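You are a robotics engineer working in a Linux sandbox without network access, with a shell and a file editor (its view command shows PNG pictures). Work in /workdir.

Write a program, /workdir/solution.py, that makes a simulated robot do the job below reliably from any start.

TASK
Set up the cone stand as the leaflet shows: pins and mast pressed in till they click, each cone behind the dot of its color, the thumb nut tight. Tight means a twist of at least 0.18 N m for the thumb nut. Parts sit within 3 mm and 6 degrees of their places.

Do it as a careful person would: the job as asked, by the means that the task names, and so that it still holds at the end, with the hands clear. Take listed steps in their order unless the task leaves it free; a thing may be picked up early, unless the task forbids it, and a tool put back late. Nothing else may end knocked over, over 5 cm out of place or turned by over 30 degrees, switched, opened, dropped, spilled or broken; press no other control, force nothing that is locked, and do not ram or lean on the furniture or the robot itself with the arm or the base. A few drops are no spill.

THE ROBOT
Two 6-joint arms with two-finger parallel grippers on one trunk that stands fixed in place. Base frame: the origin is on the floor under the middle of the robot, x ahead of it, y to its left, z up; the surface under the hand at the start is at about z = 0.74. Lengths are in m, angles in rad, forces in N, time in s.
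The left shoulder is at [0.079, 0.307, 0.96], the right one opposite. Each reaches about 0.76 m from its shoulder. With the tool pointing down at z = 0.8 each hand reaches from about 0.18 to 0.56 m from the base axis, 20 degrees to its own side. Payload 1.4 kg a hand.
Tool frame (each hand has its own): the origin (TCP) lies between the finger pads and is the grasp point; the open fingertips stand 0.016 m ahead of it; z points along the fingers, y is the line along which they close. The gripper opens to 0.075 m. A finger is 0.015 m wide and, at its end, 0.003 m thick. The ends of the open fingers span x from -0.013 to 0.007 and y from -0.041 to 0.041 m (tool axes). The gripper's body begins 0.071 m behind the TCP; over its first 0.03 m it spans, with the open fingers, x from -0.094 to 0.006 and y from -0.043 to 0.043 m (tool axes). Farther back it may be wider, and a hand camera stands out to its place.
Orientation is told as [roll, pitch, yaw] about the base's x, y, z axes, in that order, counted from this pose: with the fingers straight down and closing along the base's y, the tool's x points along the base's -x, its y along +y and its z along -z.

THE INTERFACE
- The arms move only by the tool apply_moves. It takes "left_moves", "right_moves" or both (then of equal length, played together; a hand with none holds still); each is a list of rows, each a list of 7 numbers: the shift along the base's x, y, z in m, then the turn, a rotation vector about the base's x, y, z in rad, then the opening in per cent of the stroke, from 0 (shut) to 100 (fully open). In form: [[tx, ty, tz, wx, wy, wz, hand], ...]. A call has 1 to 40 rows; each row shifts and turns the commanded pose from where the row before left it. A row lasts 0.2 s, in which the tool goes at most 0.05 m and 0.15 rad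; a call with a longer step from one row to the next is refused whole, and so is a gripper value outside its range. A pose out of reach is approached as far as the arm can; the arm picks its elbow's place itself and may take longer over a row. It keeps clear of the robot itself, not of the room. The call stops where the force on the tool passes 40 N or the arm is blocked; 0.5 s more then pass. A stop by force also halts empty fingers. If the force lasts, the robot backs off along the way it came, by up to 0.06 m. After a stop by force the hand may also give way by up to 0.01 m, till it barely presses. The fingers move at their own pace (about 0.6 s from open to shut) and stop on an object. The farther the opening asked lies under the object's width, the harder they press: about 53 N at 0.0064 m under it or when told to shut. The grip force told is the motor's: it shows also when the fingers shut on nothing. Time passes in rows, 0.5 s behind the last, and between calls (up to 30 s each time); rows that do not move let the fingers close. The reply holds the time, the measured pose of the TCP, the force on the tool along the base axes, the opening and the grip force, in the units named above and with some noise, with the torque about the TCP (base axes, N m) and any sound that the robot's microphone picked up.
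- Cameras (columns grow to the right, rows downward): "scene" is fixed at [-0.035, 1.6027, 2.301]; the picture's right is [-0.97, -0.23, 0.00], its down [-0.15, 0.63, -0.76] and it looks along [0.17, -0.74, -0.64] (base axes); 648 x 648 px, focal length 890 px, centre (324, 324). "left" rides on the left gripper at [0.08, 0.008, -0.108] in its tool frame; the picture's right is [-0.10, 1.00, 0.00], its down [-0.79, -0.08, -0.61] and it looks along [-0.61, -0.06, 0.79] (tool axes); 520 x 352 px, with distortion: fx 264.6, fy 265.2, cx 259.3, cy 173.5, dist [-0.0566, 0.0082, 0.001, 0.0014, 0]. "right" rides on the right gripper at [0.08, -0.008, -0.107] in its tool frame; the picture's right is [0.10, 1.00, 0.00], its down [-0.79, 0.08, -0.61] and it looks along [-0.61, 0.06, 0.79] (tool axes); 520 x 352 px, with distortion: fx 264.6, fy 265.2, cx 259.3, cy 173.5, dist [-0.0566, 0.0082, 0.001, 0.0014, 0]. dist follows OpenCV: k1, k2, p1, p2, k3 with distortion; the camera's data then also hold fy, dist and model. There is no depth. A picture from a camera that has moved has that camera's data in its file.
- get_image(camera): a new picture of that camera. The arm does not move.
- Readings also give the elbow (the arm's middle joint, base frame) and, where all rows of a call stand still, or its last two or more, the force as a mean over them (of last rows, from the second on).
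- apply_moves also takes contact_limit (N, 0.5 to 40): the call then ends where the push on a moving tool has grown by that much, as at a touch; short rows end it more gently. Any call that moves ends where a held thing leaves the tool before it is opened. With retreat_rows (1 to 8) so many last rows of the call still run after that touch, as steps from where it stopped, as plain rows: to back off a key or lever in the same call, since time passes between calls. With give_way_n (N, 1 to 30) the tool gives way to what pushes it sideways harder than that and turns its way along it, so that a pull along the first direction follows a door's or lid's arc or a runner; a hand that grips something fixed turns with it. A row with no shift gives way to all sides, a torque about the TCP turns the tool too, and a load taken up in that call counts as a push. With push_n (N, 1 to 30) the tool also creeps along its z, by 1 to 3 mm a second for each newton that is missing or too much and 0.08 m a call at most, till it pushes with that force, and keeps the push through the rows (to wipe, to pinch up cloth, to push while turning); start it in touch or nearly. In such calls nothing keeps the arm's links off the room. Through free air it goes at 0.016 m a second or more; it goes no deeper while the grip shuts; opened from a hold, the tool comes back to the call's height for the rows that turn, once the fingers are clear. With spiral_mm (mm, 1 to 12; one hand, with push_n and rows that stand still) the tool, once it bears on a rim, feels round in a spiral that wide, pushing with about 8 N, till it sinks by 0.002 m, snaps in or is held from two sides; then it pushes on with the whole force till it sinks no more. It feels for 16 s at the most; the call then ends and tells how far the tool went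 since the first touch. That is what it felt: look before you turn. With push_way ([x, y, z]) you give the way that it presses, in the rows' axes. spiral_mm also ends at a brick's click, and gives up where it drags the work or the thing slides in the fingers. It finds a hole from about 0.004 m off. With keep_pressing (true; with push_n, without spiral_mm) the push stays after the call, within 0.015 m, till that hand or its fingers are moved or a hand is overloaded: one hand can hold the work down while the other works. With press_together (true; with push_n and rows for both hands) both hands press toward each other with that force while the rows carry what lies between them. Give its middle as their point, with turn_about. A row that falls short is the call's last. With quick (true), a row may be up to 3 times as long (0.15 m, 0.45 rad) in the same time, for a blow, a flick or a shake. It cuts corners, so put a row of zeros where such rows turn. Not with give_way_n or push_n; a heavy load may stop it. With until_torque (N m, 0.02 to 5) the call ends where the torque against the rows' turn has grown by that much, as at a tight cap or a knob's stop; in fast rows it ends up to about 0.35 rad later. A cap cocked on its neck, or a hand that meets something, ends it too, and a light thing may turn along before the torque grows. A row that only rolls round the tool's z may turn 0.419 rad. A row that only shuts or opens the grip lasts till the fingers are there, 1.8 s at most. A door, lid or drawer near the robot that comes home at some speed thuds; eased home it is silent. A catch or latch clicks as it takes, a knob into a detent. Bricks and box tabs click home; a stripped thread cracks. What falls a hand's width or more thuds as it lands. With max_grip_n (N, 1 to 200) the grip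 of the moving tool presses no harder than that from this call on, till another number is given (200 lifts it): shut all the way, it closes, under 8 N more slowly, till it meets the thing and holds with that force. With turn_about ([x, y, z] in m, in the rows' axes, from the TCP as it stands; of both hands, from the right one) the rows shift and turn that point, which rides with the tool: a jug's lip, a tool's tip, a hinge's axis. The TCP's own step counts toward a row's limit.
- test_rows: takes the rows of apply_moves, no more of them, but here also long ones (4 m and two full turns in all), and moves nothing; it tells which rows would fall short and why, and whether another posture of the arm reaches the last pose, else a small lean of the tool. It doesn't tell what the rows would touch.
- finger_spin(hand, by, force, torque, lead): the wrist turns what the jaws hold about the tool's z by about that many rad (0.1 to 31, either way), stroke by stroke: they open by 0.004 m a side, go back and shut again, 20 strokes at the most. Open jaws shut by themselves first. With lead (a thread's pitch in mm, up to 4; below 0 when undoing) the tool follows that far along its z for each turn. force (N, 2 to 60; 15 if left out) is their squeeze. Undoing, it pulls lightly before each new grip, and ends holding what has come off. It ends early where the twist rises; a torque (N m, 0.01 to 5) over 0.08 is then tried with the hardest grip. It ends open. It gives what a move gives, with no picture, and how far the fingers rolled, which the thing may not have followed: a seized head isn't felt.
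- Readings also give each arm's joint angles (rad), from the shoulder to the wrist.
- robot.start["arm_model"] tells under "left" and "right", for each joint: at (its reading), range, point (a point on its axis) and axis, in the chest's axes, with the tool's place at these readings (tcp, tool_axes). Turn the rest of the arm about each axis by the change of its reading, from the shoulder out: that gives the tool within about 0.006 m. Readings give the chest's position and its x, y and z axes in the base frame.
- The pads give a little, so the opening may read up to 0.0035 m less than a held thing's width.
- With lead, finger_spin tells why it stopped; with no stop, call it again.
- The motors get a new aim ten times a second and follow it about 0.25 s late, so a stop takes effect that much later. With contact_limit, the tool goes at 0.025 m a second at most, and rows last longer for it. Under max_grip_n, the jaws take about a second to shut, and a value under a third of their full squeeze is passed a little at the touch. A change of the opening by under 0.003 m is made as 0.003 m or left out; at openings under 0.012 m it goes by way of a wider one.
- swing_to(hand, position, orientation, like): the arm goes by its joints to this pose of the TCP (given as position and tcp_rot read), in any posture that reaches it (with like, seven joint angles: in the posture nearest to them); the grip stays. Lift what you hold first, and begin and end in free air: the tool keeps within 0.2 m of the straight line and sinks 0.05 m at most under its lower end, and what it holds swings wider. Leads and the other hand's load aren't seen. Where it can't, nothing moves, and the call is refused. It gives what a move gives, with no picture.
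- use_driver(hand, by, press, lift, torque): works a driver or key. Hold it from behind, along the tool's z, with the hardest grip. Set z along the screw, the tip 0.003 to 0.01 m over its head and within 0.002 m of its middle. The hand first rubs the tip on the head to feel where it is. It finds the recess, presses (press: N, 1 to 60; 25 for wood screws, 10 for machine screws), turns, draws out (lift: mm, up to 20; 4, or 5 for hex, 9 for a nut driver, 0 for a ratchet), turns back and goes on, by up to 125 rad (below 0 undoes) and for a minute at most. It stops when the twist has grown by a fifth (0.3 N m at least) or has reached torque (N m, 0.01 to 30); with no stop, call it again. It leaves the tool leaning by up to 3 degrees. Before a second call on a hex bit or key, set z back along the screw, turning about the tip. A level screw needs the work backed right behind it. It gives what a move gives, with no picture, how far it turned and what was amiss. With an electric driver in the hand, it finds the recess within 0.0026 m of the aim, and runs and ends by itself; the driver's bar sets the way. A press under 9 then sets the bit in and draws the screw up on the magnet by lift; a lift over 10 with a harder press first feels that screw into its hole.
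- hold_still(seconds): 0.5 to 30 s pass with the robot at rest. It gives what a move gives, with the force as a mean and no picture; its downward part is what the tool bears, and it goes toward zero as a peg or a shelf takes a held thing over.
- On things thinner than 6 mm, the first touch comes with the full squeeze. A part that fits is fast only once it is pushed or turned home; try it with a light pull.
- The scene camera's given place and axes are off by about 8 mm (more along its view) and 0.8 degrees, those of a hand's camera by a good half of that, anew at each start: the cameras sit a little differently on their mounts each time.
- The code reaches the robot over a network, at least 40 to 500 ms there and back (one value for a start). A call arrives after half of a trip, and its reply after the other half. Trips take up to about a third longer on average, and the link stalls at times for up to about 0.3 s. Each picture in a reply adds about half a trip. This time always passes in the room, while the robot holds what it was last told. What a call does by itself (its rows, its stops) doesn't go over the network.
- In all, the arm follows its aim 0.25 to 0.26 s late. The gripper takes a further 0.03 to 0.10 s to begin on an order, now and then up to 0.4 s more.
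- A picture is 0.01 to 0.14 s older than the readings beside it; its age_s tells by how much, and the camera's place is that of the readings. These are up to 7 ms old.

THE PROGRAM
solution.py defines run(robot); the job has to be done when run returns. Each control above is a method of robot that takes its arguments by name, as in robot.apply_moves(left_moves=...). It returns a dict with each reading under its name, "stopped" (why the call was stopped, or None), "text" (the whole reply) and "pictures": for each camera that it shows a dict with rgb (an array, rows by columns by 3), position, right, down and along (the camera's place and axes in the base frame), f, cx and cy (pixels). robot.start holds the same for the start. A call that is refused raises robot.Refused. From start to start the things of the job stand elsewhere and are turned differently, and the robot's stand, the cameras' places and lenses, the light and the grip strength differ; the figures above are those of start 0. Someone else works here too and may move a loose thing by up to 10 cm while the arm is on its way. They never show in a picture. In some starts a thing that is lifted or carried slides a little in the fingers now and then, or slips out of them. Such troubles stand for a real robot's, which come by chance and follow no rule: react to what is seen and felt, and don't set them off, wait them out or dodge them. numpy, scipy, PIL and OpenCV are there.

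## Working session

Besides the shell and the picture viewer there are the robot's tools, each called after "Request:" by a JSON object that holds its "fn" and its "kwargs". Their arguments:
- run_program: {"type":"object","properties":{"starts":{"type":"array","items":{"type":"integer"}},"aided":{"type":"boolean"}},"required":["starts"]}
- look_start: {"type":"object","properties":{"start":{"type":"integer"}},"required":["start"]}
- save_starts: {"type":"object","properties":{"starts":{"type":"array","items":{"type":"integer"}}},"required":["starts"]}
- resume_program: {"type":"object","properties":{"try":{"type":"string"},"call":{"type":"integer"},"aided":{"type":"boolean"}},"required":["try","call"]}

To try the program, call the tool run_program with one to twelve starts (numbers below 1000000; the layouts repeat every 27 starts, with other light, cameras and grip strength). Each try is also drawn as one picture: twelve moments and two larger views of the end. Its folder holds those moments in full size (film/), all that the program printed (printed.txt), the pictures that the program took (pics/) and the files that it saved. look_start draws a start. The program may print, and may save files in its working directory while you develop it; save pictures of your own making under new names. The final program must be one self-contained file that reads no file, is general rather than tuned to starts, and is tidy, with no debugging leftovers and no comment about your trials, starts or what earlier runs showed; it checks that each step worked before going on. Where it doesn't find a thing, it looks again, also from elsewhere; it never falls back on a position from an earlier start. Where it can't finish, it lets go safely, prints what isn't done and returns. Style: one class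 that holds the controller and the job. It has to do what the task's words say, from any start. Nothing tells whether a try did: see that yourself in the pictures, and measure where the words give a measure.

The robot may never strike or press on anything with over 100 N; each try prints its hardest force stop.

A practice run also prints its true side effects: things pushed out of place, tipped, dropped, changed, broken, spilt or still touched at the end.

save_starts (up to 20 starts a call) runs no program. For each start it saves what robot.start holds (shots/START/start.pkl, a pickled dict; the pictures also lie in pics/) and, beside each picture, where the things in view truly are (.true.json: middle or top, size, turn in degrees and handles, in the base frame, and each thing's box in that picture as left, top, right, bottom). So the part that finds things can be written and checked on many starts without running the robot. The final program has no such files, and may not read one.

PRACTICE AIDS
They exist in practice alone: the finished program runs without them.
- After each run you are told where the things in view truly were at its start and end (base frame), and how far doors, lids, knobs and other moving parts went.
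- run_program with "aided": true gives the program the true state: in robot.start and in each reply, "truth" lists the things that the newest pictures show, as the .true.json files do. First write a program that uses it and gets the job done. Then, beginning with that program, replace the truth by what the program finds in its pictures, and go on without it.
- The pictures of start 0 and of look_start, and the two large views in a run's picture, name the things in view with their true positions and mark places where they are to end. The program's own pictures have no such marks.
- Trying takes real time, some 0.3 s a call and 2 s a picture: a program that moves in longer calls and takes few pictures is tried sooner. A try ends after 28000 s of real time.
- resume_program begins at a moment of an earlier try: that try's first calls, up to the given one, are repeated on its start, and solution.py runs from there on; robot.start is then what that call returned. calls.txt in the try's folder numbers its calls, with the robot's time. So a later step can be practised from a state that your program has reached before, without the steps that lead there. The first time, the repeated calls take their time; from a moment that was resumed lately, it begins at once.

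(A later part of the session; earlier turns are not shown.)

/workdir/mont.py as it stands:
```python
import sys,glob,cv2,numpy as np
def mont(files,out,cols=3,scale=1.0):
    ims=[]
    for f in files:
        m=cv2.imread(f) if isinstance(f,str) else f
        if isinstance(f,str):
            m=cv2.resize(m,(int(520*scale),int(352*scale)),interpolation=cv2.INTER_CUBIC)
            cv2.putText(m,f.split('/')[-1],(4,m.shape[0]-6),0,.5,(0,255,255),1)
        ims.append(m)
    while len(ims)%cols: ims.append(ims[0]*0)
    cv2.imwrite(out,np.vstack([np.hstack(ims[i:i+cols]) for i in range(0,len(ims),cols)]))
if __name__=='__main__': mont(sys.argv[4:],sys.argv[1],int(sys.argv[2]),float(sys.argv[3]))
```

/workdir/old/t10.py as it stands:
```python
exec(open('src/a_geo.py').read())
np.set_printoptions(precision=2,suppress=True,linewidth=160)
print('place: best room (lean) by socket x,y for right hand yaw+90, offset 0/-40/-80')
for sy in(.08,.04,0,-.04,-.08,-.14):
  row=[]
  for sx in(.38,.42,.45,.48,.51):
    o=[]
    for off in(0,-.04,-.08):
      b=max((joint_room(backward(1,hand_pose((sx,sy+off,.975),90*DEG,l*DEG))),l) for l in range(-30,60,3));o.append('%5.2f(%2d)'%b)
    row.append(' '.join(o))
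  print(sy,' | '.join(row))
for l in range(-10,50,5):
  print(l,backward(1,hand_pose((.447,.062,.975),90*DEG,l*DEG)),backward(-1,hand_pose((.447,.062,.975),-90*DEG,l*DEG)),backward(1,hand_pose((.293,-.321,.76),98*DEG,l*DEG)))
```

```bash
cd /workdir; grep -h "confirm" runs/024*/log.txt | sed 's/^\[[0-9]* t[0-9]*\] *//' | sort | cut -c1-90 | awk '{k=$2; n[k]++; if (n[k]<=9) print}'; cat off.py; cat t10.py
```

```text
confirm bar [0, 1] 0.2 [-1.5  1.   2.4  1.  -0.1  0.6]
confirm cone [0, 1] 0.83 [ 0.2 -0.3  1.3 -0.1  0.4  1.4]
confirm cone [0, 1] 0.84 [ 0.1 -1.3  1.1 -1.1  1.4  1.5]
confirm cone [0, 1] 0.86 [ 1.5 -2.1  2.4  0.4  0.2 -1.2]
confirm cone [1, 0] 0.79 [-0.9 -6.2  3.3 -0.1 -0.2  3.6]
confirm cone [1, 0] 0.82 [-0.6 -5.4  2.  -0.6 -0.2 -2. ]
confirm cone [1, 0] 0.86 [-0.2 -1.3  1.9 -0.2  0.3  0.7]
confirm cone [1, 0] 0.87 [ 1.2 -1.9  1.3 -0.3 -0.1 -1.7]
confirm cone [1, 0] 0.88 [ 1.2 -2.5  1.9 -0.5 -0.2 -0.3]
confirm cone [1, 0] 0.89 [ 0.9 -3.3  2.1 -0.4 -0.2  2.6]
confirm holder [0, 1] 0.81 [ 1.8 -0.5 -2.  -0.1 -0.4 -0.7]
confirm holder [0, 1] 0.83 [ 0.3 -0.5 -2.5 -0.2 -0.5 -1.1]
confirm holder [0, 1] 0.83 [-0.3 -0.5 -2.4 -0.3 -0.2 -0. ]
confirm holder [1, 0] 0.67 [ 0.7  0.9 -1.2 -0.4  0.   0.6]
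confirm holder [1, 0] 0.74 [ 1.  -1.8 -3.4 -0.1  0.3  0.1]
confirm holder [1, 0] 0.77 [ 0.4 -0.6 -2.3 -0.1 -0.7 -0. ]
confirm holder [1, 1] 0.69 [ 1.9 -0.2 -0.2 -0.2 -0.2 -0.3]
confirm holder [1, 1] 0.74 [-0.5 -0.  -1.7  0.4 -0.4  0.7]
confirm holder [1, 1] 0.75 [ 0.7 -0.9 -0.9 -0.1 -0.5  0.4]
confirm mast [0, 0] 0.89 [1.1 0.8 0.  0.2 0.1 3.6]
confirm mast [0, 1] 0.85 [-0.8  1.  -1.2  0.2  0.2 -0.7]
confirm mast [0, 1] 0.91 [ 1.1  1.1 -0.4  0.3  0.   3.9]
confirm pin [0, 1] 0.82 [ 2.6 -5.  -1.5 -0.7  0.1 -0.2]
confirm pin [1, 1] 0.82 [-0.   0.1  0.6  0.8  1.   0.2]
confirm pin [1, 1] 0.83 [ 1.7  0.5  0.3  0.1  0.1 -0.1]
confirm pin [1, 1] 0.83 [-0.   0.2 -0.  -0.1  0.4  0. ]
confirm pin [1, 1] 0.83 [-0.5  0.8  0.9 -0.8  0.9  0.1]
confirm pin [1, 1] 0.84 [ 0.1 -0.3  0.3 -0.   0.  -0.2]
confirm pin [1, 1] 0.84 [ 0.7 -1.2 -2.5 -0.1 -0.6  0. ]
confirm pin [1, 1] 0.84 [-0.1  0.  -0.4  0.4  0.1 -0.1]
confirm pin [1, 1] 0.84 [0.1 0.1 0.3 0.  0.1 0.1]
fit confirm bar 0.14 d [7.8 3.4 0. ] z 740.0 tilt 0.7
fit confirm bar 0.81 d [ -2.8 -12.4   0.5] z 740.5 tilt 5.9
fit confirm bar 0.97 d [ 5.2 -0.3  3.6] z 743.6 tilt 1.3
fit confirm holder 0.77 d [ 1.6  0.8 -2.1] z 745.9 tilt 2.0
fit confirm holder 0.89 d [ 0.  -1.5 -2.9] z 745.1 tilt 0.9
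fit confirm mast 0.91 d [-2.3  0.4 -0. ] z 752.2 tilt 0.8
import pickle,json,glob,sys,time,__main__
open('/workdir/v/all.py','w').write(''.join(open(f).read() for f in sorted(glob.glob('/workdir/src/[a-z]_*.py'))));exec(compile(open('/workdir/v/all.py').read(),'/workdir/v/all.py','exec'))
from shots import load
from mont import mont
np.set_printoptions(precision=1, suppress=True, linewidth=170)
def show(f): return f'{place_of(f)*1000} yaw {heading(f)/DEG:.1f} tilt {tilt_of(f)/DEG:.1f}'
def stand(run):
    class R: start=pickle.load(open(f'shots/{int(run.split("start")[1])%27}/start.pkl','rb'))
    return ConeStand(R)
def toshot(s,r,keep=False):
    h=s.hands[r['hand']=='right']
    if not keep: s.state=r['state'].copy(); h.mount=r['mount']
    h.q=r['q'];h.opening=r['opening']
    sh=make_shot(dict(rgb=r['rgb'],f=r['f'][0],fy=r['f'][1],cx=r['c'][0],cy=r['c'][1],dist=r['lens']),np.eye(4));sh.hand=h;sh.q=r['q'];sh.opening=r['opening'];o=s.other(h);oq=r.get('oq');oq=s.joints(o,r['other']) if oq is None else oq;o.q=oq;o.opening=r.get('oo',.075);sh.other=(o,oq,o.opening);s.mark_gripper(sh);sh.rec=r
    return sh
def draw(sh,items,sc=2,crop=None,hidden=None):
    m=cv2.resize(sh.rgb[...,::-1].copy(),None,fx=sc,fy=sc,interpolation=cv2.INTER_CUBIC)
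    for frame,outline,col in items:
        _,px,_,_=trace(sh,frame,outline)
        for p,v in zip(px,in_view(sh,px,hidden)):
            if v: cv2.circle(m,tuple(np.int32((p+.5)*sc-.5+.5)),1,col,-1) if sc>2.5 else m.__setitem__((int((p[1]+.5)*sc),int((p[0]+.5)*sc)),col)
    if crop is not None:
        u,v,r=crop;M=np.float32([[1,0,-(u-r)*sc],[0,1,-(v-r)*sc]]).round();m=cv2.warpAffine(m,M,(int(2*r*sc),int(2*r*sc)))
    return m
KINDS = {'spool pin': 'pin', 'square mast': 'mast', 'cone holder': 'holder', 'thread guide bar': 'bar', 'thumb nut': 'nut'}
def tparts(truth):
    out=[]
    for t in truth or ():
        kind='cone' if t['name'].endswith('thread cone') else KINDS.get(t['name'])
        if kind:
            p=Part(kind,t['name'].split()[0] if kind=='cone' else None);p.frame=shift(*t['centre'])@spin((t['yaw']+90)*DEG)@shift(z=-t['size'][2]/2);p.tilt=t['tilt'];out.append(p)
    return out
def residuals(sh,frame,outline,hidden=None,reach=3):
    pts,px,n,sd=trace(sh,frame,outline);o,c=find_edges(sh,px,n,sd,reach);v=in_view(sh,px,hidden)&(c>.08)
    d=carry(inverse(sh.camera),pts)[:,2]
    return carry(inverse(frame),pts)[v]*1000,(o*d/265*1000)[v],(n)[v]
import os
def survey_runs(): return [r for r in sorted(os.listdir('runs')) if r[:3] in('017','018','019') and os.path.getsize(f'runs/{r}/log.pkl')>3e6]
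def load_survey(run,tags=('first','high','survey')):
    s=stand(run);L=load(run)['shots'];last=[r for r in L if r['tag']=='low'][0]
    s.state=last['state'].copy();s.colours=['yellow','green','red','blue'];s.put(s.base,shift(*s.state[30:32],TABLE)@spin(s.state[32]))
    for r in L: s.hands[r['hand']=='right'].mount=r['mount']
    shots=[toshot(s,r,True) for r in L if r['tag'] in tags]
    for h in s.hands: h.cream=np.median([np.median(sample(sh.smooth,px)[in_view(sh,px)],0) for sh in shots if sh.hand is h for px in[project(sh,carry(s.base.frame,PLAIN))] if in_view(sh,px).sum()>8],0)
    T={}
    for r in L:
        for t in r['truth']: T[t['name'],tuple(np.round(t['centre'][:2],2))]=t
    b=[t for t in T.values() if 'stand base' in t['name']][0]
    G=s.base.frame@inverse(shift(*b['centre'][:2],TABLE)@spin((b['yaw']+90)*DEG))
    P=tparts(T.values())
    for p in P: p.frame=G@p.frame
    return s,shots,P
def true_things(k):
    T={}
    for c in('scene','left','right'):
        for th in json.load(open(f'shots/{k}/pics/000_{c}.true.json'))['things']: T[(th['name'],tuple(th['centre']))]=th
    return list(T.values())
def true_stand(k):
    s=stand(f'start{k}');T=true_things(k);P=tparts(T);s.colours=['yellow','green','red','blue'];s.ceiling=TRAY
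    b=[t for t in T if 'stand base' in t['name']][0];s.put(s.base,shift(*b['centre'][:2],TABLE)@spin((b['yaw']+90)*DEG))
    pins=sorted([place_of(p.frame) for p in P if p.kind=='pin'],key=lambda p:p[1]);d=pins[-1]-pins[0]
    s.put(s.rack,shift(*np.mean(pins,0)[:2],TRAY)@spin(math.atan2(-d[0],d[1])))
    for p in s.lost():
        c=[q for q in P if q.kind==p.kind and q.colour==p.colour]
        if c: P.remove(c[0]);f=c[0].frame;s.put(p,f@spin(wrap(heading(f),math.pi)-heading(f)))
        else: s.parts.remove(p)
    for h in s.hands: h.q=s.joints(h,hand_pose((0.24,-0.45*h.side,1.03),-0.6*h.side,20*DEG));h.aim=h.read=s.tool(h)
    return s
def load_sv(k):
    s=stand(f'start{k}');s.__dict__.update(pickle.load(open(f'v/sv_start{k}.pkl','rb')));s.ceiling=TRAY
    for h in s.hands: h.q=s.joints(h,hand_pose((0.24,-0.45*h.side,1.03),-0.6*h.side,20*DEG));h.aim=h.read=s.tool(h)
    return s
def topmap(s,sc=1):
    m=np.zeros(s.bare.shape+(3,),np.uint8);m[s.bare]=(90,140,170);m[s.tray]=(150,120,100)
    pts=np.c_[CELLS.reshape(-1,2)]
    for b in s.blocks():
        x,y,yaw,hx,hy,r,lo,hi=b;d=pts-(x,y)
        ins=np.hypot(np.maximum(abs(d@(math.cos(yaw),math.sin(yaw)))-hx,0),np.maximum(abs(d@(-math.sin(yaw),math.cos(yaw)))-hy,0))<=r
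        ins=ins.reshape(m.shape[:2]);m[ins]=m[ins]*.4+np.array((255,255,255) if hi<.77 and hy>.14 else (0,0,200))*.6
    return cv2.resize(m[::-1,::-1],None,fx=sc,fy=sc,interpolation=cv2.INTER_NEAREST)
__main__.Part=Part
import types
sys.modules['partmod']=types.ModuleType('partmod');sys.modules['partmod'].Part=Part
def from_cp(path):
    s=stand(path.split('/')[1]);s.__dict__.update(pickle.load(open(path,'rb')));return s
def at_shot(s,r):
    s.state=r['state'].copy()
    for h,m in zip(s.hands,r['mounts']): h.mount=m;h.load=None
    for p,d in zip(s.parts,r['parts']):
        p.frame,p.seat,p.grip,p.done=d['frame'],d['seat'],d['grip'],d['done'];p.hold=d.get('hold',p.grip);p.doubt=d.get("doubt");p.parent=None if d['parent'] is None else s.parts[d['parent']]
        p.hand=d['hand'] and s.hands[d['hand']=='right']
        if p.hand: p.hand.load=p
    sh=toshot(s,r);sh.hand.cream=r['cream'];return sh
from off import *
import re
# replay the measure() calls of a run with the present code:  t10.py RUNS sel [settings]
def err(s,r,part):
    b=[t for t in r['truth'] if 'stand base' in t['name']]
    if b: s.bt=shift(*b[0]['centre'][:2],TABLE)@spin((b[0]['yaw']+90)*DEG)
    mid=carry(s.bt@inverse(s.base.frame)@part.frame,UP*SHAPES[part.kind][-1][-1]*MM/2)
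    c=[t for t in r['truth'] if ('cone' if t['name'].endswith('thread cone') else KINDS.get(t['name']))==part.kind]
    if not c: return np.full(3,np.nan),0
    t=min(c,key=lambda t:norm(mid-t['centre']));return (mid-t['centre'])*1000,t['tilt']
def replay(run,sel,loud):
    L=load(run)['shots'];s=from_cp(f'runs/{run}/cp_01_pin.pkl');s.note=(lambda *a:print(*a)) if loud else (lambda *a:None);s.bt=s.base.frame
    old={int(m[0]):np.array(m[1].split(),float) for m in re.findall(r'\[(\d+) t\d+\] +at .*ERR \[(.*?)\]',open(f'runs/{run}/log.txt').read())}
    s.travel=lambda *a:None;hold={};group=[];out=[]
    for r in L:
        if r['tag'].startswith('sight'): hold={}
        if not r['tag'].startswith('measure') or not sel(r): group=[];continue
        group.append(r)
        if not any(p['hand']==r['hand'] for p in r['parts']): continue
        at_shot(s,r);h=s.hands[r['hand']=='right'];part=h.load
        if s.mast.done: s.mast.seat=pose(SOCKET-UP*.024);s.put(s.base,s.base.frame)
        part.hold,part.doubt=hold.get(id(part),(part.hold,None))
        it=iter(group)
        def look(hand):
            x=next(it);hand.cream=x['cream'];sh=toshot(s,x,True);return sh
        s.look=look;w=s.other(h)
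        pl=min(s.places(part.kind),key=lambda p:norm(place_frame(p)[:2,3]-(s.tool(h)@part.grip)[:2,3]))
        near=norm(place_frame(pl)[:2,3]-(s.tool(h)@part.grip)[:2,3])<.03
        if loud: print(r['n'],end=' ')
        try: s.measure(part,pl if near else None,[s.tool(w,x['q']) for x in group[:-1]])
        except RuntimeError as e: print(run,r['n'],e)
        hold[id(part)]=part.hold,part.doubt;group=[];e,t=err(s,r,part)
        if loud: print("       ERR",e,'old',old.get(r['n']),f'tilt {tilt_of(part.frame)/DEG:.1f}/{t}',"hold",place_of(part.hold)*1000,"grip",place_of(part.grip)*1000)
        if near and r['n'] in old: out.append((part.kind,run,r['n'],e,old[r['n']]))
    return out
if __name__=='__main__':
    import off
    for a in sys.argv[3:]: exec(a,off.__dict__)
    runs=sum([[os.path.basename(p) for p in sorted(glob.glob('runs/'+a))] for a in sys.argv[1].split()],[])
    out=sum([replay(run,eval('lambda r:'+sys.argv[2]),len(runs)==1 and len(sys.argv)==3) for run in runs],[])
    for k in ORDER:
        o=[x for x in out if x[0]==k]
        if o:
            a,b=np.array([x[3] for x in o]),np.array([x[4] for x in o]);f=lambda a:f'rms {np.sqrt(np.nanmean(a**2,0))} mean {np.nanmean(a,0)} p90xy {np.nanpercentile(norm(a[:,:2]),90):.1f}'
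            print(k,len(o),'new',f(a),'| old',f(b))
```

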